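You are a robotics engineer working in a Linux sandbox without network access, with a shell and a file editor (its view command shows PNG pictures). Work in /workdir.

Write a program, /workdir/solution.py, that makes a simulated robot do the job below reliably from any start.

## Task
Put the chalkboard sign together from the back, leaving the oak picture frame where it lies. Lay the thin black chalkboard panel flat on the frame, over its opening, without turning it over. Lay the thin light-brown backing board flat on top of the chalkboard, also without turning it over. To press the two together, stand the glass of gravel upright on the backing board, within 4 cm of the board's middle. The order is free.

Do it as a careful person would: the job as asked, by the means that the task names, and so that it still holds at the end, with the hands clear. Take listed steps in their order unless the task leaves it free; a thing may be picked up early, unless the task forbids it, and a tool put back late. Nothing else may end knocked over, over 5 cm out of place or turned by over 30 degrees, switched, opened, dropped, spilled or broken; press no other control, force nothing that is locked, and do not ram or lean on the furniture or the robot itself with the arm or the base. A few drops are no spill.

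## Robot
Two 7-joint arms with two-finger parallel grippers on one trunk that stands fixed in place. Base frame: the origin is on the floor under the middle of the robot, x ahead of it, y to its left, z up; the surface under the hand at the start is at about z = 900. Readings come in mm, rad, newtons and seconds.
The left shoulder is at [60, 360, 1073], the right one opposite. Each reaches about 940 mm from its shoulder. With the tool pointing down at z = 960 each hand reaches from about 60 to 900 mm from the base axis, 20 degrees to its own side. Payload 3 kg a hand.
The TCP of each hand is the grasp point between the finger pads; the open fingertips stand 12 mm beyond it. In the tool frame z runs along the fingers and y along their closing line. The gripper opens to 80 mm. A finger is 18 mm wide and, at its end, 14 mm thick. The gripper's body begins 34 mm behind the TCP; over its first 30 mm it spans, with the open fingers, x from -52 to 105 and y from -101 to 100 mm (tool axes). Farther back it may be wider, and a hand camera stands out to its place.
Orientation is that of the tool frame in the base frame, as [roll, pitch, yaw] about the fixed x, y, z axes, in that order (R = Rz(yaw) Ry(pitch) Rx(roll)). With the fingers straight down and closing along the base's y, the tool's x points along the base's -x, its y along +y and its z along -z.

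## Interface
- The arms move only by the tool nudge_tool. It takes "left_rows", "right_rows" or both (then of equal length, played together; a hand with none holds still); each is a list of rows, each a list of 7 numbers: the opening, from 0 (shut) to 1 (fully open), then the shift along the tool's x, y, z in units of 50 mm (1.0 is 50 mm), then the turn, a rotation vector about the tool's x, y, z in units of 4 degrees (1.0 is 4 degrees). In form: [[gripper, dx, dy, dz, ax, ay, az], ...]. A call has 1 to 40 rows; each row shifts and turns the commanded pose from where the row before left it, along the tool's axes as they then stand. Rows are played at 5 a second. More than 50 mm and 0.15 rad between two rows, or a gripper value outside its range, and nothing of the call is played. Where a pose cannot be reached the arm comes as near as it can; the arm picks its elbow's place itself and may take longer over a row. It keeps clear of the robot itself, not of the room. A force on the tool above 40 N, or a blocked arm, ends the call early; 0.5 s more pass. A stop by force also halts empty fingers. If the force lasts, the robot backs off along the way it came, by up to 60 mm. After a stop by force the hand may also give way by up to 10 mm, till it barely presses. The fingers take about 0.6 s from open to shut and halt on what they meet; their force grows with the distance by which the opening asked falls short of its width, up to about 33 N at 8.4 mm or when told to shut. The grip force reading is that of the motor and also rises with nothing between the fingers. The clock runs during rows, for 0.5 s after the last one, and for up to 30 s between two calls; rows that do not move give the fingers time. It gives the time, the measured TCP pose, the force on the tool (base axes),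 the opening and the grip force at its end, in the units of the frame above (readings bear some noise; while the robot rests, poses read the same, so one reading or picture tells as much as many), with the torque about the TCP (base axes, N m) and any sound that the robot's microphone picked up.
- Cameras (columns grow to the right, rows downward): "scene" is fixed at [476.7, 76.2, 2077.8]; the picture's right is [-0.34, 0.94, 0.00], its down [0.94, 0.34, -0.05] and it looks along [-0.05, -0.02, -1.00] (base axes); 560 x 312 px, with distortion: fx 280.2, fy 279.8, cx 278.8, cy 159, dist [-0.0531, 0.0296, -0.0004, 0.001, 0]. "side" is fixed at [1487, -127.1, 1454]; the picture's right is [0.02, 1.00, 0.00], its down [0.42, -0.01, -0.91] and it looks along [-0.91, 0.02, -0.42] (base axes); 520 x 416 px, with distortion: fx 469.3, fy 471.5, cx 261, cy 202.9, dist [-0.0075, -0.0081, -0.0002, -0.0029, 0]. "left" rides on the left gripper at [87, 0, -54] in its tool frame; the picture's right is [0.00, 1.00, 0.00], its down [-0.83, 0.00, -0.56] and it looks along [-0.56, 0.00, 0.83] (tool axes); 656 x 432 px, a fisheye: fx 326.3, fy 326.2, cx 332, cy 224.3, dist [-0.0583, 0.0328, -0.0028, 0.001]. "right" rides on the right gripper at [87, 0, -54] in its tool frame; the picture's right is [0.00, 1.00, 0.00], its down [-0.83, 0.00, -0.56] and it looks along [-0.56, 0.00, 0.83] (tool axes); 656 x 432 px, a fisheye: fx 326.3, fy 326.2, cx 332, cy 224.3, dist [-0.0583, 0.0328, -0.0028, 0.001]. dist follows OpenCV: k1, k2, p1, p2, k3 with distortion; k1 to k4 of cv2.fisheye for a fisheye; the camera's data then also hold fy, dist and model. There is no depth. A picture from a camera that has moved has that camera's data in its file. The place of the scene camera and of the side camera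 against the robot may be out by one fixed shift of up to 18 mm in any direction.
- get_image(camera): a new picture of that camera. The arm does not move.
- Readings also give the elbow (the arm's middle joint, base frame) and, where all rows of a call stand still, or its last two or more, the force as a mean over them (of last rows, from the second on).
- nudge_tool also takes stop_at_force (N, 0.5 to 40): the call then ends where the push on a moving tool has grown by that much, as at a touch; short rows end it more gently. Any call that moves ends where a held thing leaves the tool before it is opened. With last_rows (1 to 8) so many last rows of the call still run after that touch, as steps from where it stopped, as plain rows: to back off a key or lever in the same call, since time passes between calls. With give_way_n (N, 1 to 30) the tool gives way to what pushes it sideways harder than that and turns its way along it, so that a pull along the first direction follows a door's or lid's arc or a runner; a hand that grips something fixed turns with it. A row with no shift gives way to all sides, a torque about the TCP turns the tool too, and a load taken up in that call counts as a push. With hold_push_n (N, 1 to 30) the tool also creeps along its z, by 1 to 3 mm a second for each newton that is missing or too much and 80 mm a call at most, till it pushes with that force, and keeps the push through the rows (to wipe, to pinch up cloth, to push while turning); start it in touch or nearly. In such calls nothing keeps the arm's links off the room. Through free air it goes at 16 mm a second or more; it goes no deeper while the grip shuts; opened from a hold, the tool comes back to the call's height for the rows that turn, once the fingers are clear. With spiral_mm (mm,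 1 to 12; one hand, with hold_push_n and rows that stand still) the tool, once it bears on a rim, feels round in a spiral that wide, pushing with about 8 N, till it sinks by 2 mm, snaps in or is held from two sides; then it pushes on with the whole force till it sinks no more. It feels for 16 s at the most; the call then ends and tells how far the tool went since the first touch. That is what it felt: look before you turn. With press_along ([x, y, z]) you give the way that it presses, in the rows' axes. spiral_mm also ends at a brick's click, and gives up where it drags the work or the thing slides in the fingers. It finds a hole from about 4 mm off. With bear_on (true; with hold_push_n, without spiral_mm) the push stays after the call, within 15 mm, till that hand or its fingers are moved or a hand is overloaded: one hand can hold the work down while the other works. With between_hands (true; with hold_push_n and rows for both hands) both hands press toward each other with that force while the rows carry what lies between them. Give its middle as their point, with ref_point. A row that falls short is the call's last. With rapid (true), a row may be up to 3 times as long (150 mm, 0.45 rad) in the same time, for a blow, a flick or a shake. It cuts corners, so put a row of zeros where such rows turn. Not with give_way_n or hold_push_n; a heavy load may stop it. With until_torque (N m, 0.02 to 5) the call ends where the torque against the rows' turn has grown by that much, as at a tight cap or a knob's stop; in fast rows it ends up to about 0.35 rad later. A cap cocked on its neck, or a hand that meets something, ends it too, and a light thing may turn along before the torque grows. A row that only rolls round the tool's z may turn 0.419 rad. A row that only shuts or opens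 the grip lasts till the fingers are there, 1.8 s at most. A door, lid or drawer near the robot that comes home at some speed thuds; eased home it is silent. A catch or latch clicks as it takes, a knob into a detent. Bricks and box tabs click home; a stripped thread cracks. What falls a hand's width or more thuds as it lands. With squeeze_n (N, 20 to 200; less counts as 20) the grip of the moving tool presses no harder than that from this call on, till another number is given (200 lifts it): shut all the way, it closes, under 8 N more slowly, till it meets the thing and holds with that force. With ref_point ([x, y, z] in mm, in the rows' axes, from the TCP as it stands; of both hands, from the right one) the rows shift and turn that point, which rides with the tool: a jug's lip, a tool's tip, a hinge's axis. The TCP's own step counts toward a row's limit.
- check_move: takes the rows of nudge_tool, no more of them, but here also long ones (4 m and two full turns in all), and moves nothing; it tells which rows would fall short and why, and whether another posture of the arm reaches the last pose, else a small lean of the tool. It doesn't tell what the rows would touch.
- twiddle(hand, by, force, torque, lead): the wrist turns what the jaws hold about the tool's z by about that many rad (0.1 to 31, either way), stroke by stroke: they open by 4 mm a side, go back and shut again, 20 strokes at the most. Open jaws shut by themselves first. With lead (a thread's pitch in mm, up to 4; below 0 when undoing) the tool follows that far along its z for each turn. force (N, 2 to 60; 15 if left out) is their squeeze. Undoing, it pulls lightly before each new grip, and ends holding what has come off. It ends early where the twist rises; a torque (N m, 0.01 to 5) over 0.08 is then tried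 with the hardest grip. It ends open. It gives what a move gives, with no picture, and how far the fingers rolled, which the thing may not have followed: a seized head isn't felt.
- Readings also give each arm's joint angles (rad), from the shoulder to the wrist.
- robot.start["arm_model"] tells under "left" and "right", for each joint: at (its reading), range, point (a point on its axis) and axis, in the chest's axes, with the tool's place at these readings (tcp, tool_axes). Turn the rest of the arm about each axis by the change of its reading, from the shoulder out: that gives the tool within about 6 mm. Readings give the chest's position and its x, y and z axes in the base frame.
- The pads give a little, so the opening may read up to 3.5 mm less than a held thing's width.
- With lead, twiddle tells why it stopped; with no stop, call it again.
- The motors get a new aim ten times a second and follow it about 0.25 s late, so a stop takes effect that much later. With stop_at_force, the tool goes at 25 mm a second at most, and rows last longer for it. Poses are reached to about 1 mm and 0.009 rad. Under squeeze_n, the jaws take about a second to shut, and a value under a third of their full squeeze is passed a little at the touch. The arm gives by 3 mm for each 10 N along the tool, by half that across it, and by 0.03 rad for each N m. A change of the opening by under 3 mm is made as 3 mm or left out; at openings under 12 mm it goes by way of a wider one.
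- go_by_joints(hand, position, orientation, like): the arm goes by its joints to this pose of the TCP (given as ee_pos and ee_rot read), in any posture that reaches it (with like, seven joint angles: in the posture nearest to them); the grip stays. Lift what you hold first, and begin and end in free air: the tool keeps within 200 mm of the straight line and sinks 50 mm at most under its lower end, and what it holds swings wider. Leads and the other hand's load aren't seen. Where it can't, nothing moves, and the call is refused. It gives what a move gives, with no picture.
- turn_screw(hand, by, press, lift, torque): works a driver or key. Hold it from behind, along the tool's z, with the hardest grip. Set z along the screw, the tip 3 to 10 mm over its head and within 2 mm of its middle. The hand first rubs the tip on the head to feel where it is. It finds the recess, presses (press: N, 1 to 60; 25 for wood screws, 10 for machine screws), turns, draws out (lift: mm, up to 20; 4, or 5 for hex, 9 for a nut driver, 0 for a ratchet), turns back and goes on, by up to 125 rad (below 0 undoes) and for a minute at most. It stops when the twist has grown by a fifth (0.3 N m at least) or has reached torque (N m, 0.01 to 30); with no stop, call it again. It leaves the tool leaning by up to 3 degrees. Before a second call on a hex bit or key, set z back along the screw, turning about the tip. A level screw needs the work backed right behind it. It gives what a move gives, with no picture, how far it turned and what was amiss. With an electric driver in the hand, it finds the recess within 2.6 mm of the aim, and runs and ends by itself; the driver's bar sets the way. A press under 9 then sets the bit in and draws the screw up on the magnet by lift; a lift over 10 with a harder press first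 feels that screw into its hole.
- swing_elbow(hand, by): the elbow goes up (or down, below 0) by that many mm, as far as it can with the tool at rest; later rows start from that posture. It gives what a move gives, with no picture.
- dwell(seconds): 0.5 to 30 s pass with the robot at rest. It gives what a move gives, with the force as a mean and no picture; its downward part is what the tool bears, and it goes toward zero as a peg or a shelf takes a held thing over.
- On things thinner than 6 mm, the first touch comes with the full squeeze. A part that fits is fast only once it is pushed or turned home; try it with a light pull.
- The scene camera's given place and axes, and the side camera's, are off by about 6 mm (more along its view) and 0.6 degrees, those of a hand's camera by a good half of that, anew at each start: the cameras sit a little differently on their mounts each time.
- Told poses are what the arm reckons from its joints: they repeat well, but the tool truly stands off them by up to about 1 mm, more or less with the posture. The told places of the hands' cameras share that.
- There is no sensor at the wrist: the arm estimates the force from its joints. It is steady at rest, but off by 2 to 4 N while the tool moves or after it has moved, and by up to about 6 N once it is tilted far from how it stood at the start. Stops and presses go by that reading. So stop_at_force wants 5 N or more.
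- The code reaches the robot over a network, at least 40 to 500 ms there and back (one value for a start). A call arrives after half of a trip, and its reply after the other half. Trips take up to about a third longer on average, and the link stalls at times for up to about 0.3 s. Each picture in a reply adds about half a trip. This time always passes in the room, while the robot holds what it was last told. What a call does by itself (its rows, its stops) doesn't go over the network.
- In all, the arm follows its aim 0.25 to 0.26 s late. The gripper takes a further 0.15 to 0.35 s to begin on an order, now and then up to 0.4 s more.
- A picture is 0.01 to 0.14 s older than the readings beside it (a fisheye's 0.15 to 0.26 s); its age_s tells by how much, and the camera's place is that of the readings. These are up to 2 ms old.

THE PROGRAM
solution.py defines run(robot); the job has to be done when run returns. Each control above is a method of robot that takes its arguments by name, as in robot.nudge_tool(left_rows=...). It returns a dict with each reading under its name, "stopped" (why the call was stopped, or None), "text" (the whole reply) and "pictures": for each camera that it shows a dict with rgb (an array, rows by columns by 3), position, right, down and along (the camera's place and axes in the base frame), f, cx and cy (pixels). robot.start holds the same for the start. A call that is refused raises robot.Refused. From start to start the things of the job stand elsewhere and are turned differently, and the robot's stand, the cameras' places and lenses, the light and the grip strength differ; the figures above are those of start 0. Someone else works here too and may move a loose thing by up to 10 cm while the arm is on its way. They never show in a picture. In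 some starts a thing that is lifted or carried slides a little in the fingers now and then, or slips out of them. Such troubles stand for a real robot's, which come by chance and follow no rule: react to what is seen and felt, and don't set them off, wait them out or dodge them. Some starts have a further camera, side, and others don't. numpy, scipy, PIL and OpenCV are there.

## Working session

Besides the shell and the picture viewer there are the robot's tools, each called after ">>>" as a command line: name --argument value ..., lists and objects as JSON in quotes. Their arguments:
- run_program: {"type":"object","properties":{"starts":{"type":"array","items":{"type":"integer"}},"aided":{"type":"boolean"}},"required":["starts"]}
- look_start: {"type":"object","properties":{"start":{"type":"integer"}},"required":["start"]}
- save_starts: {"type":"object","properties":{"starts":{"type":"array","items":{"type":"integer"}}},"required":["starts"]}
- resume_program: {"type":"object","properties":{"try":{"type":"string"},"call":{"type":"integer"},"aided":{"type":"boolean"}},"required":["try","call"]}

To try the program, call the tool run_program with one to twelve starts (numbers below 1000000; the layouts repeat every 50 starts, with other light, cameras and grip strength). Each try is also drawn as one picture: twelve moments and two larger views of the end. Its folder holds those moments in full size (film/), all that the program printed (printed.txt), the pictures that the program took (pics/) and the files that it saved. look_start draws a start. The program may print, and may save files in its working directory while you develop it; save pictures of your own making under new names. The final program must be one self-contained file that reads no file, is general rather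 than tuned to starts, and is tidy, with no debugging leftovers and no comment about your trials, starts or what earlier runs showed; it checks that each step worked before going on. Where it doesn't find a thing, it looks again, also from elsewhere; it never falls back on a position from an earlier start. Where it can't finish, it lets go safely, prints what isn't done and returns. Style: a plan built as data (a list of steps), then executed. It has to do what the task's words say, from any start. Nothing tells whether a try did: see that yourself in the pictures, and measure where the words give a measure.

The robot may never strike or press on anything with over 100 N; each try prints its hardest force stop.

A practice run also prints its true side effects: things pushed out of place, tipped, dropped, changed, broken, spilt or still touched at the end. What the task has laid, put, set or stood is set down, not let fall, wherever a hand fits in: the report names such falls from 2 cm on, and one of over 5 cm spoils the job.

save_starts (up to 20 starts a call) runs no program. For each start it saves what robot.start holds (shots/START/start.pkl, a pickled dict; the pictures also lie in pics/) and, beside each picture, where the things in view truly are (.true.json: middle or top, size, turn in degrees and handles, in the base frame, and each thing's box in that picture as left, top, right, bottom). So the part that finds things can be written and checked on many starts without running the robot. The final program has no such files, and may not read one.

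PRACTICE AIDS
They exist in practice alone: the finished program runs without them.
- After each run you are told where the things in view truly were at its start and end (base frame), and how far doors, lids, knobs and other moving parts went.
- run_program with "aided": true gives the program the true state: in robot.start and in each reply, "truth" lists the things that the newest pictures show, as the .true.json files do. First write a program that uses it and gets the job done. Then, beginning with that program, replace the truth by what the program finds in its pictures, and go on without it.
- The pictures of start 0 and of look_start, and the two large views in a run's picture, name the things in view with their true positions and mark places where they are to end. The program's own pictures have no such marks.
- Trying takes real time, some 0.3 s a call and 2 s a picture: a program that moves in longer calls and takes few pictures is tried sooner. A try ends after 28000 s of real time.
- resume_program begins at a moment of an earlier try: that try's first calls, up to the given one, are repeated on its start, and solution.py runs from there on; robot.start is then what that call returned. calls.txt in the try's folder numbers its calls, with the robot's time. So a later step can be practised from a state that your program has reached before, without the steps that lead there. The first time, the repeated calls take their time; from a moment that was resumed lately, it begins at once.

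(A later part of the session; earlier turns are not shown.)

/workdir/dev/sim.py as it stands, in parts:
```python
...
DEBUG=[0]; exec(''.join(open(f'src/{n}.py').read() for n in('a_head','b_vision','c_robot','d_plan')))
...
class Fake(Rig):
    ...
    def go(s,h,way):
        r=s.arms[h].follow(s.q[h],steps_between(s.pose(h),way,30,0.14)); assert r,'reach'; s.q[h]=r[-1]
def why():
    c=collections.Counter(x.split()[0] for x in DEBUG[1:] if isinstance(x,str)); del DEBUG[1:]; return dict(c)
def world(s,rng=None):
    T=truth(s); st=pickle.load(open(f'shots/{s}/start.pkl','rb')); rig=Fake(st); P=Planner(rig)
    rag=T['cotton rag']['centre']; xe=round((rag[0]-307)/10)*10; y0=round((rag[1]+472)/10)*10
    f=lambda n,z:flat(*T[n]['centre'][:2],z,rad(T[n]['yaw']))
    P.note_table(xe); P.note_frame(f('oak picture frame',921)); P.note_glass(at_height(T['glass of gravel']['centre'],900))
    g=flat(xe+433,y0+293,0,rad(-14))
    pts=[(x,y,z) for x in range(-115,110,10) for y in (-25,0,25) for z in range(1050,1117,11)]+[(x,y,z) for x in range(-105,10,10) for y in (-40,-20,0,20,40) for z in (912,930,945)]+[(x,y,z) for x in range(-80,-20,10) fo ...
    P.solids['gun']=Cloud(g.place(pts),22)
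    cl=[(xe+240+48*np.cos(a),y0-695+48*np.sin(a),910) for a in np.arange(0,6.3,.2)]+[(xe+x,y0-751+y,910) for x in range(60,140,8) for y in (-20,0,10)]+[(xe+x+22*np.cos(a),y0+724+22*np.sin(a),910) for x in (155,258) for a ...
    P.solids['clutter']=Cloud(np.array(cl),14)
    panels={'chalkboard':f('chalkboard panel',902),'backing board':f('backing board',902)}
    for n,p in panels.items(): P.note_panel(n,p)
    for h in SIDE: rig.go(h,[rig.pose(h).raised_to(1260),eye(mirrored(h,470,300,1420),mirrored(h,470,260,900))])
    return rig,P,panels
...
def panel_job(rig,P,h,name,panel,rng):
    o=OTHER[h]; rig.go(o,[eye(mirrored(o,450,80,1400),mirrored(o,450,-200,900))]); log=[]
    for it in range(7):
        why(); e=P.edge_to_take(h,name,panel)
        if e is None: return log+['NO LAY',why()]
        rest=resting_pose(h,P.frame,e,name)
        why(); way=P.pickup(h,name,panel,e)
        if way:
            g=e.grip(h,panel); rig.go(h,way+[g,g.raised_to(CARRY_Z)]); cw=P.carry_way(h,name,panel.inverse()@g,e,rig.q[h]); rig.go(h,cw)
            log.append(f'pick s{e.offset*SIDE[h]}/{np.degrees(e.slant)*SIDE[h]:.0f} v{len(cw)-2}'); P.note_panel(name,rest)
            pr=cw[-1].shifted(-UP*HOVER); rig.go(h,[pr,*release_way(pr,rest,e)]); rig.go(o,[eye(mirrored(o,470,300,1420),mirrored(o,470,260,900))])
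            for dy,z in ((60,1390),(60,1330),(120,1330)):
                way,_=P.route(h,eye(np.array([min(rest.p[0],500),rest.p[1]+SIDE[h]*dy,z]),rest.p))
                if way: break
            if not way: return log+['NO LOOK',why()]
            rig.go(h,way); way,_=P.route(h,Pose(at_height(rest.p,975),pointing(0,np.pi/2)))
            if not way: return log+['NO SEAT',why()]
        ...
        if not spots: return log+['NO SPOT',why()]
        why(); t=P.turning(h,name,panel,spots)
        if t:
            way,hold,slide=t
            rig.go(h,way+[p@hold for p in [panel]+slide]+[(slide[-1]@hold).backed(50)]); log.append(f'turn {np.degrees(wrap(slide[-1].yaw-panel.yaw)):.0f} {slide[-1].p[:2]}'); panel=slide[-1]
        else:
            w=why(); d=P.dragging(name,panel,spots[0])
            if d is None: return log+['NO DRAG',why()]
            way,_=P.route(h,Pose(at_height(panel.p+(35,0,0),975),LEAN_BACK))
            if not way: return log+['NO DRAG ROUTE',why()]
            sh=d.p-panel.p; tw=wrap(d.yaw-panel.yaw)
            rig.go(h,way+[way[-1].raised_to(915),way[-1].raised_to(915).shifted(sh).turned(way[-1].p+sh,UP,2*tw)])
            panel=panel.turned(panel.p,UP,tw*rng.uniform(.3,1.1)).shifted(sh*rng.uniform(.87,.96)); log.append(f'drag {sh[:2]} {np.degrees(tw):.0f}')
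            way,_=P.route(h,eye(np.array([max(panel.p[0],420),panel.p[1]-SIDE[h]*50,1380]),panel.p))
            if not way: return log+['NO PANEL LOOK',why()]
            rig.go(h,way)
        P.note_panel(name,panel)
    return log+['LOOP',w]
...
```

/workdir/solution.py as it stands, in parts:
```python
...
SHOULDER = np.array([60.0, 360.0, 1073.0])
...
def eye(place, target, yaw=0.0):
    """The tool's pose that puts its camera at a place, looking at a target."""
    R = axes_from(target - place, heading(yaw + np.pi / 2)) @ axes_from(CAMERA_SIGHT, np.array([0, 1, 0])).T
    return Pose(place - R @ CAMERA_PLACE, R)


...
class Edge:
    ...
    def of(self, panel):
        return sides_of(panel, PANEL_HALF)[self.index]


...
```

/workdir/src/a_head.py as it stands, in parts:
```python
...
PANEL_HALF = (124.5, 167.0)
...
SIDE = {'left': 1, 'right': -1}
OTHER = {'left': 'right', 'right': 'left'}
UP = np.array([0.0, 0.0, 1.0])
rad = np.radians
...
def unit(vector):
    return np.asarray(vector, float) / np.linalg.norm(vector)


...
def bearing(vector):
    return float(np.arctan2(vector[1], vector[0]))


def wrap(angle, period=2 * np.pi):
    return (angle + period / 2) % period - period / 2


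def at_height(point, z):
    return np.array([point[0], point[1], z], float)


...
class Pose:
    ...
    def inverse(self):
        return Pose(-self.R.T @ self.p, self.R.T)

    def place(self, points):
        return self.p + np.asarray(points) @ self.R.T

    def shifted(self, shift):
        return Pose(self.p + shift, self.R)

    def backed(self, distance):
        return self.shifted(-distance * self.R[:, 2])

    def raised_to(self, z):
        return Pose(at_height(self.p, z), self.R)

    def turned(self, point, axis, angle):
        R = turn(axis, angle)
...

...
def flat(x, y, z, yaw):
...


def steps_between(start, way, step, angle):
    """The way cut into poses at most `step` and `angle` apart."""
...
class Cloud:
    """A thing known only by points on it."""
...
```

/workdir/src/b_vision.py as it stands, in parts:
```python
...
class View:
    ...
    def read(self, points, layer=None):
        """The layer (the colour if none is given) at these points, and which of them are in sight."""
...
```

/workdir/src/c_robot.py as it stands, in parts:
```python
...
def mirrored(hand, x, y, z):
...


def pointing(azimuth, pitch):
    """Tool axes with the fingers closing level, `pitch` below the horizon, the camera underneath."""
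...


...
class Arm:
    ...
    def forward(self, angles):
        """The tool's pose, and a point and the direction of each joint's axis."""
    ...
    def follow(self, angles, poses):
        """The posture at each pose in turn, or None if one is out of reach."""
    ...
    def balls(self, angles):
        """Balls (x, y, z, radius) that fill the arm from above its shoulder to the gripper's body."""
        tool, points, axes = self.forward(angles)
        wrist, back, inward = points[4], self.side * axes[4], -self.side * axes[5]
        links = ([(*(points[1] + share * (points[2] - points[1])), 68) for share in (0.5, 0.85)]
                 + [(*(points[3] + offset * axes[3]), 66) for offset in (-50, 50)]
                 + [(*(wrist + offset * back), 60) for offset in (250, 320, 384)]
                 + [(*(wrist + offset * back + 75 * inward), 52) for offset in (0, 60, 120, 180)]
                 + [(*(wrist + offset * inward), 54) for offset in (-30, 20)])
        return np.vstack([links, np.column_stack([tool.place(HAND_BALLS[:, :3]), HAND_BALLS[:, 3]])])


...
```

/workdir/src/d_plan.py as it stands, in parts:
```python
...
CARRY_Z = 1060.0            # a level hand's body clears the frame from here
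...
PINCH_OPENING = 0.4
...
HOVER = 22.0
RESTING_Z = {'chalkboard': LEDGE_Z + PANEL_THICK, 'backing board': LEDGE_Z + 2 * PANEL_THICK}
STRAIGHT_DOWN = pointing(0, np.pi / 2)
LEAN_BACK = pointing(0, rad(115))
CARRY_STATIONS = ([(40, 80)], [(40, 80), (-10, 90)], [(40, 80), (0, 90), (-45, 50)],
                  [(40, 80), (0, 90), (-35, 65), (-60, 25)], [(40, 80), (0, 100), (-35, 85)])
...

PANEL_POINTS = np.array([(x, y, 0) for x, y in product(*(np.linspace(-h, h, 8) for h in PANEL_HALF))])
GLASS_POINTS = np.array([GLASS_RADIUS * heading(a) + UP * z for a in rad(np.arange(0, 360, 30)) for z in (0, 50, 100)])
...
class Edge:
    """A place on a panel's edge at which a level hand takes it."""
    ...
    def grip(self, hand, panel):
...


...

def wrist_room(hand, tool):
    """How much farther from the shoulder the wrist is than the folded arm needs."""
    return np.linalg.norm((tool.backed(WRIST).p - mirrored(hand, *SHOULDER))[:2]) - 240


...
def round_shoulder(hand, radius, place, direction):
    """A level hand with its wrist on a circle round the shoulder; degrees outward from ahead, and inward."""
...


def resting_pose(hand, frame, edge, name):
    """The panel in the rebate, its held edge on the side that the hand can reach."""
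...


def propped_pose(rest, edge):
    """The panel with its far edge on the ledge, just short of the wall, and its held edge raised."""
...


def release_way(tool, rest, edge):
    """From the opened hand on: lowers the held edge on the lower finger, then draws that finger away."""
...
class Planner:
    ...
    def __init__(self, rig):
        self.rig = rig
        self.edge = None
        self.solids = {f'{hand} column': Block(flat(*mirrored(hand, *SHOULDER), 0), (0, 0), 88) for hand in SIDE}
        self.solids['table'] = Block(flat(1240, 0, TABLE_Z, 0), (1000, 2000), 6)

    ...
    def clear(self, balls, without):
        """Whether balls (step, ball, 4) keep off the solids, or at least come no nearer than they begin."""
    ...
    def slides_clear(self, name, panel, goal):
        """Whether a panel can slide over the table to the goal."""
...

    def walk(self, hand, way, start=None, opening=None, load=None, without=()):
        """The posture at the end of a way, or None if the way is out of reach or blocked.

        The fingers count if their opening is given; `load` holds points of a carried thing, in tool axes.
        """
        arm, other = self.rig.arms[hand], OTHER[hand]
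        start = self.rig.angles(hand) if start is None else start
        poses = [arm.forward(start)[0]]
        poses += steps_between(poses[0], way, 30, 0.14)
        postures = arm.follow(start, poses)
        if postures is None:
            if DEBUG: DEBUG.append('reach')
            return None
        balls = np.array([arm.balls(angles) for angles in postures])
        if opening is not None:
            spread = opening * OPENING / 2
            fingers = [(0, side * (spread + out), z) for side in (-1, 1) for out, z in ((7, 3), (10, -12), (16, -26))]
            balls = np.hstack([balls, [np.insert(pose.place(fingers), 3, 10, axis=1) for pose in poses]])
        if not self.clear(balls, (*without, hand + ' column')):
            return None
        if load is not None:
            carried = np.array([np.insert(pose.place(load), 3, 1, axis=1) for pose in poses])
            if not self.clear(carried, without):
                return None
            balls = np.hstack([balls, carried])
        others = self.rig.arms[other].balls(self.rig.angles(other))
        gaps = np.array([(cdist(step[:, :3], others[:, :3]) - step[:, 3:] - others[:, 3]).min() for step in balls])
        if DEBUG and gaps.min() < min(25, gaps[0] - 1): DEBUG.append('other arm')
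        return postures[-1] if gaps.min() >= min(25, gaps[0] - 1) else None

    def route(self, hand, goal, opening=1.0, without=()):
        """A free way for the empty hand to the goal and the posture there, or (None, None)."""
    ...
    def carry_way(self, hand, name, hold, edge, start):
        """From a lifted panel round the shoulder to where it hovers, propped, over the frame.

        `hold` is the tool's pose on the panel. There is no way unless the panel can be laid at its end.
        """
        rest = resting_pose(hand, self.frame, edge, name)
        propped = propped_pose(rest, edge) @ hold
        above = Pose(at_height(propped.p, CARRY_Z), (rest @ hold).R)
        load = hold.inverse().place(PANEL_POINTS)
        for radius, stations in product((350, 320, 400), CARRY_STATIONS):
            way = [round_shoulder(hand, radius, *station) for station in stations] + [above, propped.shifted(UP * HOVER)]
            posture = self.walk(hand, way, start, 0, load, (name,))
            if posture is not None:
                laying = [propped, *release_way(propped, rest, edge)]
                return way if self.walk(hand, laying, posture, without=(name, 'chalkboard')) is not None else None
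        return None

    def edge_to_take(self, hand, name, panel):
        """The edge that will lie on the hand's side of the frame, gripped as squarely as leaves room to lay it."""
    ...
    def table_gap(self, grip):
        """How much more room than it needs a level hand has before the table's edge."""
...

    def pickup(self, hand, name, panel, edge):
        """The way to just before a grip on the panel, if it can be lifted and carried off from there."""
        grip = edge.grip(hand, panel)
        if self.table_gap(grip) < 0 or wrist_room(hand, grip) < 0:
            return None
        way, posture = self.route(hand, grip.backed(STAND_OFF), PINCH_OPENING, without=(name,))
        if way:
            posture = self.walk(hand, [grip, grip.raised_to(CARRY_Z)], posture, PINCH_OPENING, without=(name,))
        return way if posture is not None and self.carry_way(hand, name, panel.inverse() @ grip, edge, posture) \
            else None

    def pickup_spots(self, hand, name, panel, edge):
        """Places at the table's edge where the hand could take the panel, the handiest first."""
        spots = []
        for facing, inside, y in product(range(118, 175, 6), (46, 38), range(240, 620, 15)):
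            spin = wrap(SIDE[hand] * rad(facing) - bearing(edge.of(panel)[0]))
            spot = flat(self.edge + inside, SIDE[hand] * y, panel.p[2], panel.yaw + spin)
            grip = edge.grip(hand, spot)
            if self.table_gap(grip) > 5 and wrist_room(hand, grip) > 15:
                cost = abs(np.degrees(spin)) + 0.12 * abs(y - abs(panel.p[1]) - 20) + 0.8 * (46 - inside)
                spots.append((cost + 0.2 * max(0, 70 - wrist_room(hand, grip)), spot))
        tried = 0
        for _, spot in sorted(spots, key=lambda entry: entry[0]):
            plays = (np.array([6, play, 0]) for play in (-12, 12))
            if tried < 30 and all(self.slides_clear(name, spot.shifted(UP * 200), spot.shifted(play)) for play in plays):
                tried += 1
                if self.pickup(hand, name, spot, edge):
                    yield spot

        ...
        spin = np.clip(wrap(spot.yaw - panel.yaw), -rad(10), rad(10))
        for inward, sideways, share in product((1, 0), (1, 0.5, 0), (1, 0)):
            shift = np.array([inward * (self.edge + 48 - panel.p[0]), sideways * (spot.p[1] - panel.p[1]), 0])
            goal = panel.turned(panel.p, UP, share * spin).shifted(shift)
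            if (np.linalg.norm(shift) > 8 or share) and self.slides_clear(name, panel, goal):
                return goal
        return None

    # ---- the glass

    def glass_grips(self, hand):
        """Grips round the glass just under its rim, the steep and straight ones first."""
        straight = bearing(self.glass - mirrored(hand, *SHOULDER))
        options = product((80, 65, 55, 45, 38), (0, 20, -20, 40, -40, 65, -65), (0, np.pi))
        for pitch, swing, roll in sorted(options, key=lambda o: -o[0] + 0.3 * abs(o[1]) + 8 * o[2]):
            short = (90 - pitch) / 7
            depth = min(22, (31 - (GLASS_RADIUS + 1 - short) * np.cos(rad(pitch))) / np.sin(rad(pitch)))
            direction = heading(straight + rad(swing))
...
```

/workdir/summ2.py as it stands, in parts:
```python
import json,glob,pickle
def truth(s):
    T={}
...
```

View /workdir/v/a.png

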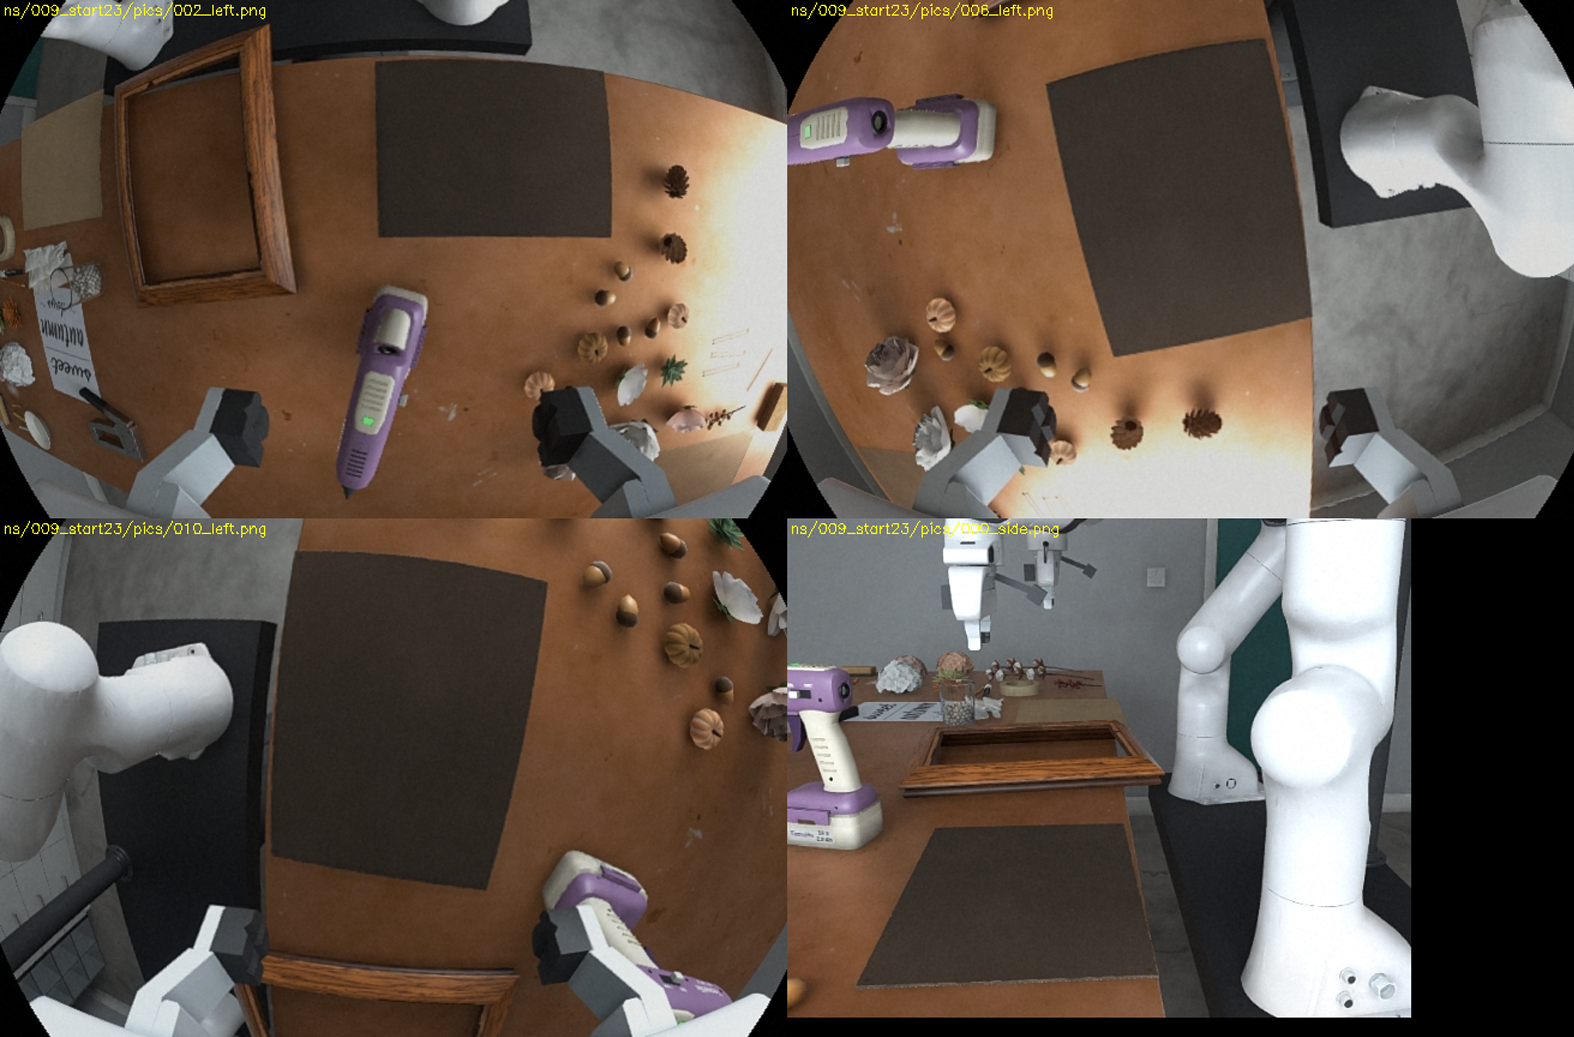

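```bash
cd /workdir; python3 - <<'E'
s=open('src/c_robot.py').read()
s=s.replace('''        """Balls (x, y, z, radius) that fill the arm from above its shoulder to the gripper's body."""
        tool, points, axes = self.forward(angles)
        wrist, back, inward = points[4], self.side * axes[4], -self.side * axes[5]
        links = ([(*(points[1] + share * (points[2] - points[1])), 68) for share in (0.5, 0.85)]
''','''        """Balls (x, y, z, radius) that fill the arm from its shoulder, the first four, to the gripper's body."""
        tool, points, axes = self.forward(angles)
        wrist, back, inward = points[4], self.side * axes[4], -self.side * axes[5]
        links = ([(*(points[1] + offset * axes[1] - sink * UP), 60)
                  for offset, sink in ((-80, 0), (80, 0), (-35, 70), (35, 70))]
                 + [(*(points[1] + share * (points[2] - points[1])), 68) for share in (0.5, 0.85)]
''')
open('src/c_robot.py','w').write(s)
s=open('src/d_plan.py').read()
s=s.replace("(0, 0), 88) for hand","(0, 0), 66) for hand")
s=s.replace('''            if not self.clear(carried, without):
                return None
''','''            if not self.clear(carried, without) or min(map(ball_gap, carried, balls[:, :4])) < 6:
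                if DEBUG: DEBUG.append('load')
                return None
''')
s=s.replace('''        gaps = np.array([(cdist(step[:, :3], others[:, :3]) - step[:, 3:] - others[:, 3]).min() for step in balls])
''','''        gaps = np.array([ball_gap(step, others) for step in balls])
''')
s=s.replace('''def wrist_room''','''def ball_gap(some, others):
    return (cdist(some[:, :3], others[:, :3]) - some[:, 3:] - others[:, 3]).min()


def wrist_room''')
s=s.replace('''        """The way to just before a grip on the panel, if it can be lifted and carried off from there."""''','''        """The way to just before a grip on the panel and the way to lift it, if it can be carried off from there."""''')
s=s.replace('''        if way:
            posture = self.walk(hand, [grip, grip.raised_to(CARRY_Z)], posture, PINCH_OPENING, without=(name,))
        return way if posture is not None and self.carry_way(hand, name, panel.inverse() @ grip, edge, posture) \\
            else None
''','''        gripping = self.walk(hand, [grip], posture, PINCH_OPENING, without=(name,)) if way else None
        if gripping is None:
            return None
        hold = panel.inverse() @ grip
        for outward in (0, 70):
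            lift = [grip.shifted(UP * 60), grip.raised_to(CARRY_Z).shifted(mirrored(hand, 0, outward, 0))]
            lifted = self.walk(hand, lift, gripping, 0, hold.inverse().place(PANEL_POINTS), (name,))
            if lifted is not None and self.carry_way(hand, name, hold, edge, lifted):
                return way, lift
        return None
''')
s=s.replace("plays = (np.array([6, play, 0]) for play in (-12, 12))","plays = (np.array([3, play, 0]) for play in (-6, 6))")
s=s.replace("range(240, 620, 15)","range(240, 620, 10)")
s=s.replace('''    # ---- the glass
''','''    def rubbing(self, hand, name, panel, goal):
        """The way to above a place to press on the panel, from where the fingertips can drag it to the goal."""
        spin = wrap(goal.yaw - panel.yaw)
        for inward, swing, pitch in product((35, 10, -15, -40), (0, 35, -35), (115, 100, 80)):
            R = pointing(SIDE[hand] * rad(swing) - spin, rad(pitch))
            start = Pose(at_height(panel.p + (inward, 0, 0), panel.p[2] + 15), R)
            end = start.turned(start.p, UP, 2 * spin).shifted(goal.p - panel.p)
            way, posture = self.route(hand, start.shifted(UP * 50)) if end.p[0] > self.edge + 28 else (None, None)
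            if way and self.walk(hand, [start, end, end.shifted(UP * 50)], posture, without=(name,)) is not None:
                return way, end
        return None

    # ---- the glass
''')
open('src/d_plan.py','w').write(s)
s=open('dev/sim.py').read()
s=s.replace("Cloud(np.array(cl),14)","Cloud(np.array(cl),12)")
s=s.replace("rig.go(h,way+[g,g.raised_to(CARRY_Z)])","rig.go(h,way[0]+[g]+way[1])")
s=s.replace('''            way,_=P.route(h,Pose(at_height(panel.p+(35,0,0),975),LEAN_BACK))
            if not way: return log+['NO DRAG ROUTE',why()]
''','''            r=P.rubbing(h,name,panel,d)
            if not r: return log+['NO DRAG ROUTE',why()]
''').replace("rig.go(h,way+[way[-1].raised_to(915),way[-1].raised_to(915).shifted(sh).turned(way[-1].p+sh,UP,2*tw)])","rig.go(h,r[0]+[r[0][-1].raised_to(917),r[1]])")
open('dev/sim.py','w').write(s)
E
(python3 dev/sim.py 0 6 8 15 16 17 20 > /tmp/s1.txt 2>&1 &  python3 dev/sim.py 21 23 26 29 1 4  > /tmp/s2.txt 2>&1; wait); cat /tmp/s1.txt /tmp/s2.txt
```

```text
0 turn -16 [406. 580.] pick s0/0 v1 || drag [-62. -30.] -10 turn -26 [ 406. -450.] pick s0/0 v1 || left pitch 80 swing 0 flip 0 2 2 0
6 drag [-83.  96.] -10 turn -9 [306. 550.] pick s0/0 v1 || drag [-62. -30.] -10 turn -28 [ 306. -450.] pick s0/0 v1 || right pitch 80 swing 0 flip 0 2 12 0
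8 turn -17 [356. 580.] pick s0/0 v1 || drag [-62. -30.] -10 turn -28 [ 356. -450.] pick s0/0 v1 || left pitch 80 swing 20 flip 0 2 2 0
15 drag [-50.  28.] -10 turn -13 [356. 590.] pick s25/10 v1 || drag [-62. -65.] 10 turn 8 [ 356. -443.] turn 13 [ 356. -480.] pick s0/0 v1 || left pitch 65 swing 0 flip 0 2 5 0
16 drag [-97.  59.] -10 turn -19 [406. 540.] pick s20/0 v1 || drag [ -62. -120.] 0 turn 8 [ 406. -510.] turn 18 [ 406. -510.] pick s0/0 v1 || left pitch 55 swing 0 flip 0 2 4 0
17 drag [-78.  17.] 10 turn 22 [406. 460.] pick s0/0 v1 || drag [-62. -30.] -10 turn -27 [ 406. -500.] pick s0/0 v1 || right pitch 80 swing -0 flip 0 2 2 0
20 drag [-101.  170.] -10 turn -25 [356. 540.] pick s40/15 v2 || drag [-62. -65.] 10 turn 15 [ 356. -495.] turn 7 [ 356. -530.] pick s0/0 v1 || right pitch 65 swing 0 flip 0 2 7 0
21 drag [-45.  34.] -10 turn -10 [306. 550.] pick s0/0 v1 || drag [-62. -65.] 10 drag [ -8. -36.] 10 drag [ -0. -19.] 0 NO DRAG {'right': 6, 'clutter': 4} || left pitch 55 swing 0 flip 0 2 16 0
23 drag [-81.  64.] -10 turn -11 [306. 490.] NO SPOT {'clutter': 148, 'reach': 689, 'left': 6, 'load': 1} || drag [-47. -84.] 10 turn 14 [ 306. -560.] pick s0/0 v1 || right pitch 80 swing 0 flip 0 2 13 0
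26 drag [-92. 134.] -10 turn -12 [306. 590.] pick s25/10 v2 || drag [-62. -65.] 10 turn 10 [ 298. -445.] drag [10.  0.] 0 NO DRAG {'right': 6, 'clutter': 4} || right pitch 55 swing 0 flip 0 2 12 0
29 drag [-62.  20.] 10 turn 25 [356. 450.] pick s60/15 v2 || drag [-62. -20.] -10 turn -27 [ 356. -440.] pick s0/0 v1 || right pitch 65 swing 0 flip 0 2 7 0
1 drag [-83.  23.] 10 turn 34 [356. 440.] pick s0/0 v1 || drag [-62. -40.] -10 turn -30 [ 356. -460.] pick s0/0 v1 || right pitch 55 swing 0 flip 0 2 2 0
4 drag [-62.  20.] 10 turn 23 [306. 450.] pick s0/0 v1 || drag [-62. -30.] -10 turn -23 [ 306. -450.] pick s0/0 v1 || left pitch 80 swing 0 flip 0 2 3 0
```

```bash
cd /workdir; cat > dev/map.py <<'E'
import sys; sys.path.insert(0,'dev'); from sim import *
s,h=int(sys.argv[1]),sys.argv[2]; name={'left':'chalkboard','right':'backing board'}[h]
rig,P,panels=world(s); panel=panels[name]; o=OTHER[h]; rig.go(o,[eye(mirrored(o,450,80,1400),mirrored(o,450,-200,900))])
e0=P.edge_to_take(h,name,panel)
for off,sl in ((0,0),(-25,-10),(-40,-15)):
  e=Edge(e0.index,SIDE[h]*off,SIDE[h]*rad(sl)); print('grip',off,sl)
  for facing in range(132,181,8):
    row=''
    for inside in (70,58,46,38):
      for y in range(420,560,10):
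        spot=flat(P.edge+inside,SIDE[h]*y,902,panel.yaw+wrap(SIDE[h]*rad(facing)-bearing(e.of(panel)[0]))); g=e.grip(h,spot); why()
        if not P.slides_clear(name,spot.shifted(UP*200),spot): c='c' if 'clutter' in why() else 'o'
        elif P.table_gap(g)<0: c='t'
        elif wrist_room(h,g)<0: c='w'
        else: c='#' if P.pickup(h,name,spot,e) else '.'
        row+=c
      row+='  '
    print(facing,row)
E
(python3 dev/map.py 23 left > /tmp/s1.txt 2>&1 &  python3 dev/map.py 26 right  > /tmp/s2.txt 2>&1; wait); paste /tmp/s1.txt /tmp/s2.txt
```

```text
grip 0 0	grip 0 0
132 tttttccccccccc  ottttttccccccc  oo......cccccc  ooo......ccccc  	132 cccccccccccccc  occccccccccccc  oocccccccccccc  ooo..#cccccccc  
140 ottttttccccccc  ooo.####ccc#cc  ooooo..##ccccc  ooooo....ccccc  	140 occccccccccccc  oooccccccccccc  oooooccccccccc  ooooo.cccccccc  
148 w......ccccccc  ooooo...cccccc  ooooooo..ccccc  ooooooo..ccccc  	148 cccccccccccccc  ooooo##ccccccc  oooooooccccccc  ooooooo#cccccc  
156 wwwww...cccccc  wwwww...cccccc  wwooooo..ccccc  wooooooooccccc  	156 wwwww.cccccccc  wwwww.cccccccc  wwoooooccccccc  wooooooooccccc  
164 wwwwwwwwcccccc  wwwwwwwwcccccc  wwwwwwwwcccccc  wwwwwwwwcccccc  	164 wwwwcccccccccc  wwwwcccccccccc  wwwwwcccw.cccc  wwwwwccccccccc  
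172 wwwwwwwccccccc  wwwwwwwccccccc  wwwwwwwccccccc  wwwwwwwccccccc  	172 wwwccccccccccc  wwwccccccccccc  wwwwcccccccccc  wwwwwwcccccccc  
180 wwwwwwcccccccc  wwwwwwcccccccc  wwwwwwcccccccc  wwwwwwcccccccc  	180 wwcccccccccccc  wwwwccccwccccc  wwwwwwwwwwcccc  wwwwwwwwwwcccc  
grip -25 -10	grip -25 -10
132 tttttccccccccc  ottttttccccccc  oottttttcccccc  ooottttttccccc  	132 cccccccccccccc  occccccccccccc  oocccccccccccc  oootttcccccccc  
140 ottttttccccccc  oootttttccctcc  ooooottttccccc  ooooo....ccccc  	140 occccccccccccc  oooccccccccccc  oooooccccccccc  ooooo.cccccccc  
148 tttttttccccccc  oooootttcccccc  ooooooo..ccccc  ooooooo..ccccc  	148 cccccccccccccc  ooooottccccccc  oooooooccccccc  ooooooo.cccccc  
156 ttttttttcccccc  ....####cccccc  ..ooooo##ccccc  .ooooooooccccc  	156 ttttttcccccccc  ...###cccccccc  ..oooooccccccc  .ooooooooccccc  
164 wwww....cccccc  wwww....cccccc  www.....cccccc  www.....cccccc  	164 wwwwcccccccccc  wwwwcccccccccc  www..ccc##cccc  www..ccccccccc  
172 wwwwwwwccccccc  wwwwwwwccccccc  wwwwwwwccccccc  wwwwwwwccccccc  	172 wwwccccccccccc  wwwccccccccccc  wwwwcccccccccc  wwwwwwcccccccc  
180 wwwwwwcccccccc  wwwwwwcccccccc  wwwwwwcccccccc  wwwwwwcccccccc  	180 wwcccccccccccc  wwwwccccwccccc  wwwwwwwwwwcccc  wwwwwwwwwwcccc  
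grip -40 -15	grip -40 -15
132 tttttccccccccc  ottttttccccccc  oottttttcccccc  ooottttttccccc  	132 cccccccccccccc  occccccccccccc  oocccccccccccc  oootttcccccccc  
140 ottttttccccccc  oootttttccctcc  ooooottttccccc  ooooottttccccc  	140 occccccccccccc  oooccccccccccc  oooooccccccccc  oooootcccccccc  
148 tttttttccccccc  oooootttcccccc  ooooooo..ccccc  ooooooo..ccccc  	148 cccccccccccccc  ooooottccccccc  oooooooccccccc  ooooooo.cccccc  
156 ttttttttcccccc  ........cccccc  ..ooooo..ccccc  .ooooooooccccc  	156 ttttttcccccccc  ######cccccccc  ..oooooccccccc  .ooooooooccccc  
164 w.......cccccc  w.......cccccc  w.......cccccc  ........cccccc  	164 w...cccccccccc  w...cccccccccc  w...#ccc##cccc  .....ccccccccc  
172 wwwww..ccccccc  wwww...ccccccc  wwww...ccccccc  wwww...ccccccc  	172 wwwccccccccccc  wwwccccccccccc  wwwwcccccccccc  wwww..cccccccc  
180 wwwwwwcccccccc  wwwwwwcccccccc  wwwwwwcccccccc  wwwwwwcccccccc  	180 wwcccccccccccc  wwwwcccc.ccccc  wwwwwwww..cccc  wwwwwwww..cccc  
```

```bash
cd /workdir; python3 - <<'E'
s=open('src/d_plan.py').read()
s=s.replace("PANEL_POINTS = np.array([(x, y, 0) for x, y in product(*(np.linspace(-h, h, 8) for h in PANEL_HALF))])",
"""PANEL_POINTS = np.array([(x * PANEL_HALF[0], y * PANEL_HALF[1], 0) for x, y in product(np.linspace(-1, 1, 25), repeat=2)
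                         if max(abs(x), abs(y)) == 1 or x % 0.5 == y % 0.5 == 0])""")
open('src/d_plan.py','w').write(s)
E
cat > dev/dbg.py <<'E'
import sys; sys.path.insert(0,'dev'); from sim import *
np.set_printoptions(precision=2)
print(len(PANEL_POINTS))
s,h=23,'left'; name='chalkboard'
rig,P,panels=world(s); panel=panels[name]; o=OTHER[h]; rig.go(o,[eye(mirrored(o,450,80,1400),mirrored(o,450,-200,900))])
e0=P.edge_to_take(h,name,panel)
for off,sl,facing,inside,y in ((0,0,156,58,480),(0,0,148,58,480),(0,0,148,70,460),(0,0,140,58,450),(-25,-10,164,58,480),(-40,-15,164,58,470),(-40,-15,156,58,470)):
  e=Edge(e0.index,SIDE[h]*off,SIDE[h]*rad(sl))
  spot=flat(P.edge+inside,SIDE[h]*y,902,panel.yaw+wrap(SIDE[h]*rad(facing)-bearing(e.of(panel)[0]))); g=e.grip(h,spot); why()
  way,q=P.route(h,g.backed(50),0.4,without=(name,)); print(off,sl,facing,inside,y,'room',wrist_room(h,g).round(),'route',way and len(way),q,why())
  if not way: continue
  q=P.walk(h,[g],q,.4,without=(name,)); print('  grip',q,why())
  if q is None: continue
  hold=spot.inverse()@g
  for out in (0,70):
    l=P.walk(h,[g.shifted(UP*60),g.raised_to(CARRY_Z).shifted(mirrored(h,0,out,0))],q,0,hold.inverse().place(PANEL_POINTS),(name,)); print('  lift',l,why())
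    if l is not None: print('   carry',bool(P.carry_way(h,name,hold,e,l)),why())
E
python3 dev/dbg.py
```

```text
105
0 0 156 58 480 room 14.0 route 3 [-0.17 -0.73 -1.99  2.87  0.36  1.23 -0.99] {'reach': 2}
  grip [-0.12 -0.78 -1.96  2.97  0.43  1.07 -1.01] {}
  lift None {'reach': 1}
  lift None {'reach': 1}
0 0 148 58 480 room 51.0 route 2 [-0.13 -1.01 -2.    2.78  0.12  1.22 -0.73] {}
  grip [-0.09 -1.03 -2.    2.88  0.14  1.07 -0.73] {}
  lift None {'reach': 1}
  lift [-0.27 -1.13 -1.47  2.78  0.39  1.25 -0.4 ] {}
   carry False {'reach': 15}
0 0 148 70 460 room 31.0 route 2 [-0.19 -1.07 -2.01  2.84  0.02  1.17 -0.66] {'reach': 1}
  grip [-0.13 -1.1  -2.04  2.94  0.03  1.01 -0.66] {}
  lift None {'reach': 1}
  lift None {'reach': 1}
0 0 140 58 450 room 58.0 route 2 [ 0.02 -0.94 -2.01  2.74  0.16  1.28 -0.78] {}
  grip [ 0.05 -0.96 -2.    2.85  0.19  1.14 -0.79] {}
  lift None {'load': 1}
  lift [-0.19 -1.02 -1.46  2.74  0.43  1.36 -0.47] {}
   carry False {'gun': 3, 'load': 3, 'reach': 7}
-25 -10 164 58 480 room 29.0 route 2 [-0.34 -1.14 -2.03  2.85 -0.06  1.18 -0.59] {'reach': 1}
  grip [-0.28 -1.16 -2.07  2.95 -0.07  1.01 -0.59] {}
  lift None {'reach': 1}
  lift None {'reach': 1}
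-40 -15 164 58 470 room 48.0 route 2 [-0.16 -1.01 -2.    2.79  0.11  1.22 -0.72] {}
  grip [-0.11 -1.04 -2.01  2.89  0.12  1.06 -0.73] {}
  lift None {'reach': 1}
  lift [-0.29 -1.15 -1.47  2.79  0.38  1.23 -0.39] {}
   carry False {'gun': 5, 'load': 5, 'reach': 10}
-40 -15 156 58 470 room 85.0 route 2 [ 0.08 -0.96 -2.01  2.67  0.2   1.29 -0.78] {}
  grip [ 0.11 -0.97 -1.99  2.78  0.23  1.16 -0.78] {}
  lift [-0.35 -1.02 -1.37  2.87  0.46  1.36 -0.49] {}
   carry False {'gun': 8, 'load': 8, 'reach': 7}
  lift [-0.12 -0.99 -1.5   2.65  0.46  1.37 -0.49] {}
   carry False {'gun': 8, 'load': 8, 'reach': 7}
```

```bash
cd /workdir; python3 - <<'E'
s=open('src/d_plan.py').read()
s=s.replace('''        for outward in (0, 70):
            lift = [grip.shifted(UP * 60), grip.raised_to(CARRY_Z).shifted(mirrored(hand, 0, outward, 0))]
''','''        wrist = grip.backed(WRIST).p
        outward = unit(at_height(wrist - mirrored(hand, *SHOULDER), 0)) * max(0, 110 - wrist_room(hand, grip))
        for first in (grip.shifted(UP * 50), grip.turned(wrist, np.cross(grip.R[:, 2], UP), rad(13))):
            lift = [first, grip.raised_to(CARRY_Z).shifted(outward)]
''')
s=s.replace('''        for radius, stations in product((350, 320, 400), CARRY_STATIONS):
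            way = [round_shoulder(hand, radius, *station) for station in stations] + [above, propped.shifted(UP * HOVER)]
''','''        wrist = self.rig.arms[hand].forward(start)[0].backed(WRIST).p
        lead_in = [(70, 60)] if wrist[0] < SHOULDER[0] + 50 else []
        for radius, stations in product((350, 325, 400), CARRY_STATIONS):
            way = [round_shoulder(hand, radius, *station) for station in lead_in + stations]
            way += [above, propped.shifted(UP * HOVER)]
''')
open('src/d_plan.py','w').write(s)
s=open('dev/sim.py').read()
s=s.replace("Cloud(np.array(cl),12)","Cloud(np.vstack([np.array(cl),np.array(cl)+(0,0,18)]),12)")
open('dev/sim.py','w').write(s)
E
(python3 dev/map.py 23 left > /tmp/s1.txt 2>&1 &  python3 dev/map.py 26 right  > /tmp/s2.txt 2>&1; wait); paste /tmp/s1.txt /tmp/s2.txt; python3 - <<'E'
import sys; sys.path.insert(0,'/workdir'); import os; os.chdir('/workdir')
from summ2 import truth
for n,t in truth(26).items(): print(n,t['centre'],t.get('size'),t.get('yaw'))
E
```

```text
grip 0 0	grip 0 0
132 tttttccccccccc  otttttcccccccc  oo......cccccc  ooo......ccccc  	132 cccccccccccccc  occccccccccccc  oocccccccccccc  ooo...cccccccc  
140 otttttcccccccc  ooo.###ccccccc  ooooo.##cccccc  ooooo....ccccc  	140 occccccccccccc  oooccccccccccc  oooooccccccccc  ooooo.cccccccc  
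148 w.#....ccccccc  ooooo...cccccc  ooooooo..ccccc  ooooooo..ccccc  	148 cccccccccccccc  ooooo#cccccccc  oooooooccccccc  ooooooo.cccccc  
156 wwwww..ccccccc  wwwww.#.cccccc  wwooooo.cccccc  oooooooooccccc  	156 ccwwwccccccccc  wwwww.cccccccc  wwoooooccccccc  oooooooooccccc  
164 wwwwwwwccccccc  wwwwwwwccccccc  wwwwwwwwcccccc  wwwwwwwwcccccc  	164 wwwwcccccccccc  wwwwcccccccccc  wwwwwccccccccc  wwwwwccccccccc  
172 wwwwwwwccccccc  wwwwwwwccccccc  wwwwwwwccccccc  wwwwwwwccccccc  	172 wwcccccccccccc  wwwccccccccccc  wwwwcccccccccc  wwwwwccccccccc  
180 wwwwwwcccccccw  wwwwwwcccccccc  wwwwwwcccccccc  wwwwwwcccccccc  	180 wwcccccccccccc  wwwwcccccccccc  wwwwwwwwwccccc  wwwwwwwwwccccc  
grip -25 -10	grip -25 -10
132 tttttccccccccc  otttttcccccccc  oottttttcccccc  ooottttttccccc  	132 cccccccccccccc  occccccccccccc  oocccccccccccc  oootttcccccccc  
140 otttttcccccccc  ooottttccccccc  oooootttcccccc  ooooo....ccccc  	140 occccccccccccc  oooccccccccccc  oooooccccccccc  ooooo.cccccccc  
148 tttttttccccccc  oooootttcccccc  ooooooo..ccccc  ooooooo..ccccc  	148 cccccccccccccc  oooootcccccccc  oooooooccccccc  ooooooo.cccccc  
156 tttttttccccccc  ........cccccc  ..ooooo.cccccc  oooooooooccccc  	156 cctttccccccccc  ######cccccccc  ..oooooccccccc  oooooooooccccc  
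164 wwww...ccccccc  wwww...ccccccc  www.....cccccc  www.....cccccc  	164 wwwwcccccccccc  wwwwcccccccccc  www.#ccccccccc  www..ccccccccc  
172 wwwwwwwccccccc  wwwwwwwccccccc  wwwwwwwccccccc  wwwwwwwccccccc  	172 wwcccccccccccc  wwwccccccccccc  wwwwcccccccccc  wwwwwccccccccc  
180 wwwwwwccccccc.  wwwwwwcccccccc  wwwwwwcccccccc  wwwwwwcccccccc  	180 wwcccccccccccc  wwwwcccccccccc  wwwwwwwwwccccc  wwwwwwwwwccccc  
grip -40 -15	grip -40 -15
132 tttttccccccccc  otttttcccccccc  oottttttcccccc  ooottttttccccc  	132 cccccccccccccc  occccccccccccc  oocccccccccccc  oootttcccccccc  
140 otttttcccccccc  ooottttccccccc  oooootttcccccc  ooooottttccccc  	140 occccccccccccc  oooccccccccccc  oooooccccccccc  oooootcccccccc  
148 tttttttccccccc  oooootttcccccc  ooooooo..ccccc  ooooooo..ccccc  	148 cccccccccccccc  oooootcccccccc  oooooooccccccc  ooooooo.cccccc  
156 tttttttccccccc  ........cccccc  ..ooooo.cccccc  oooooooooccccc  	156 cctttccccccccc  ######cccccccc  ..oooooccccccc  oooooooooccccc  
164 w......ccccccc  w......ccccccc  w.......cccccc  ........cccccc  	164 w###cccccccccc  w###cccccccccc  w..##ccccccccc  .....ccccccccc  
172 wwwww..ccccccc  wwww...ccccccc  wwww...ccccccc  wwww...ccccccc  	172 wwcccccccccccc  wwwccccccccccc  wwwwcccccccccc  wwww#ccccccccc  
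180 wwwwwwccccccc.  wwwwwwcccccccc  wwwwwwcccccccc  wwwwwwcccccccc  	180 wwcccccccccccc  wwwwcccccccccc  wwwwwwww.ccccc  wwwwwwww#ccccc  
chalkboard panel [400.0, 446.0, 901.0] [249.0, 334.0, 2.0] -7.0
oak picture frame [582.0, 28.0, 921.0] [319.0, 404.0, 42.0] -85.0
backing board [370.0, -350.0, 901.0] [249.0, 334.0, 2.0] 180.0
glass of gravel [902.0, -33.0, 950.0] [75.0, 73.0, 100.0] 52.0
glue gun trigger [671.0, 348.0, 1038.0] None None
cordless glue gun [693.0, 342.0, 1025.0] [218.0, 81.0, 182.0] -14.0
cotton rag [567.0, -422.0, 907.0] None None
battery pack [646.0, 354.0, 923.0] [120.0, 72.0, 46.0] -14.0
lettering sheet [755.0, -412.0, 900.0] None None
chalk marker [589.0, -620.0, 908.0] [15.0, 15.0, 121.0] 2.0
staple gun lever [882.0, -296.0, 911.0] None None
masking tape [500.0, -645.0, 912.0] [112.0, 112.0, 25.0] -70.0
pencil [615.0, -636.0, 904.0] [179.0, 8.0, 7.0] 86.0
```

```bash
cd /workdir; cat > dev/dbg.py <<'E'
import sys; sys.path.insert(0,'dev'); from sim import *
np.set_printoptions(precision=2)
s,h=23,'left'; name='chalkboard'
rig,P,panels=world(s); panel=panels[name]; o=OTHER[h]; rig.go(o,[eye(mirrored(o,450,80,1400),mirrored(o,450,-200,900))])
e0=P.edge_to_take(h,name,panel); arm=rig.arms[h]
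def trace(q,way):
    for k,w in enumerate(way):
        for p in steps_between(arm.forward(q)[0],[w],30,.14):
            r=arm.follow(q,[p])
            if not r: print('    fail seg',k,q,p.p); return
            q=r[0]
        print('    seg',k,q)
for off,sl,facing,inside,y in ((0,0,148,58,480),(-40,-15,164,58,470)):
  e=Edge(e0.index,SIDE[h]*off,SIDE[h]*rad(sl))
  spot=flat(P.edge+inside,SIDE[h]*y,902,panel.yaw+wrap(SIDE[h]*rad(facing)-bearing(e.of(panel)[0]))); g=e.grip(h,spot); why()
  way,q=P.route(h,g.backed(50),0.4,without=(name,)); print(off,sl,facing,inside,y,'room',wrist_room(h,g).round(),'route',way and len(way),q,why())
  q=P.walk(h,[g],q,.4,without=(name,)); hold=spot.inverse()@g
  wrist=g.backed(210).p; outward = unit(at_height(wrist - mirrored(h, *SHOULDER), 0)) * max(0, 110 - wrist_room(h, g))
  rest=resting_pose(h,P.frame,e,name); pr=propped_pose(rest,e)@hold
  trace(q,[g.turned(wrist,np.cross(g.R[:,2],UP),rad(13)),g.raised_to(1060).shifted(outward),round_shoulder(h,350,70,60),round_shoulder(h,350,40,80),round_shoulder(h,350,-10,90),Pose(at_height(pr.p,1060),(rest@hold).R),pr,*release_way(pr,rest,e)])
  why(); P.pickup(h,name,spot,e); print(DEBUG)
E
python3 dev/dbg.py
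```

```text
0 0 148 58 480 room 51.0 route 2 [-0.13 -1.01 -2.    2.78  0.12  1.22 -0.73] {}
    seg 0 [-0.15 -1.12 -2.    2.85  0.23  1.25 -0.71]
    seg 1 [-0.32 -1.11 -1.45  2.81  0.4   1.27 -0.41]
    seg 2 [ 0.07 -1.09 -1.45  2.79  0.37  1.37 -0.42]
    seg 3 [ 0.61 -1.08 -1.43  2.82  0.49  1.18 -0.46]
    seg 4 [ 1.68 -1.27 -1.38  2.79  1.01  0.32 -0.75]
    fail seg 5 [ 1.83 -1.43 -1.37  2.77  1.14  0.07 -0.91] [ 403.86   35.85 1060.  ]
[0, 'reach', 'reach', 'reach', 'reach', 'reach', 'reach', 'reach', 'reach', 'reach', 'reach', 'reach', 'reach', 'reach', 'reach', 'reach', 'reach', 'reach', 'reach', 'reach', 'reach', 'reach', 'reach', 'reach', 'reach', 'reach', 'reach', 'reach', 'reach', 'reach', 'reach']
-40 -15 164 58 470 room 48.0 route 2 [-0.16 -1.01 -2.    2.79  0.11  1.22 -0.72] {}
    seg 0 [-0.17 -1.12 -2.01  2.86  0.22  1.24 -0.7 ]
    seg 1 [-0.33 -1.13 -1.45  2.81  0.39  1.26 -0.4 ]
    seg 2 [ 0.07 -1.11 -1.46  2.79  0.36  1.37 -0.41]
    seg 3 [ 0.61 -1.1  -1.43  2.82  0.47  1.17 -0.44]
    seg 4 [ 1.68 -1.3  -1.39  2.8   0.97  0.3  -0.73]
    seg 5 [ 1.93 -1.2  -1.49  2.57  0.88  0.45 -0.65]
    seg 6 [ 1.95 -0.87 -1.46  2.56  0.82  0.45 -0.41]
    seg 7 [ 1.96 -0.67 -1.42  2.54  0.78  0.48 -0.24]
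    seg 8 [ 1.97 -0.36 -1.4   2.47  0.68  0.62  0.02]
    seg 9 [ 1.95 -0.37 -1.4   2.48  0.67  0.62  0.01]
    seg 10 [ 1.93 -0.37 -1.4   2.49  0.66  0.62 -0.  ]
    seg 11 [ 1.82 -0.39 -1.32  2.52  0.63  0.63  0.01]
[0, 'gun -18', 'load', 'gun -18', 'load', 'reach', 'reach', 'reach', 'left column -4', 'load', 'reach', 'reach', 'reach', 'reach', 'gun -20', 'load', 'gun -21', 'load', 'reach', 'reach', 'reach', 'gun -18', 'load', 'gun -18', 'load', 'reach', 'reach', 'reach', 'left column -4', 'load', 'reach', 'reach', 'reach', 'reach', 'gun -20', 'load', 'gun -21', 'load', 'reach', 'reach', 'reach']
```

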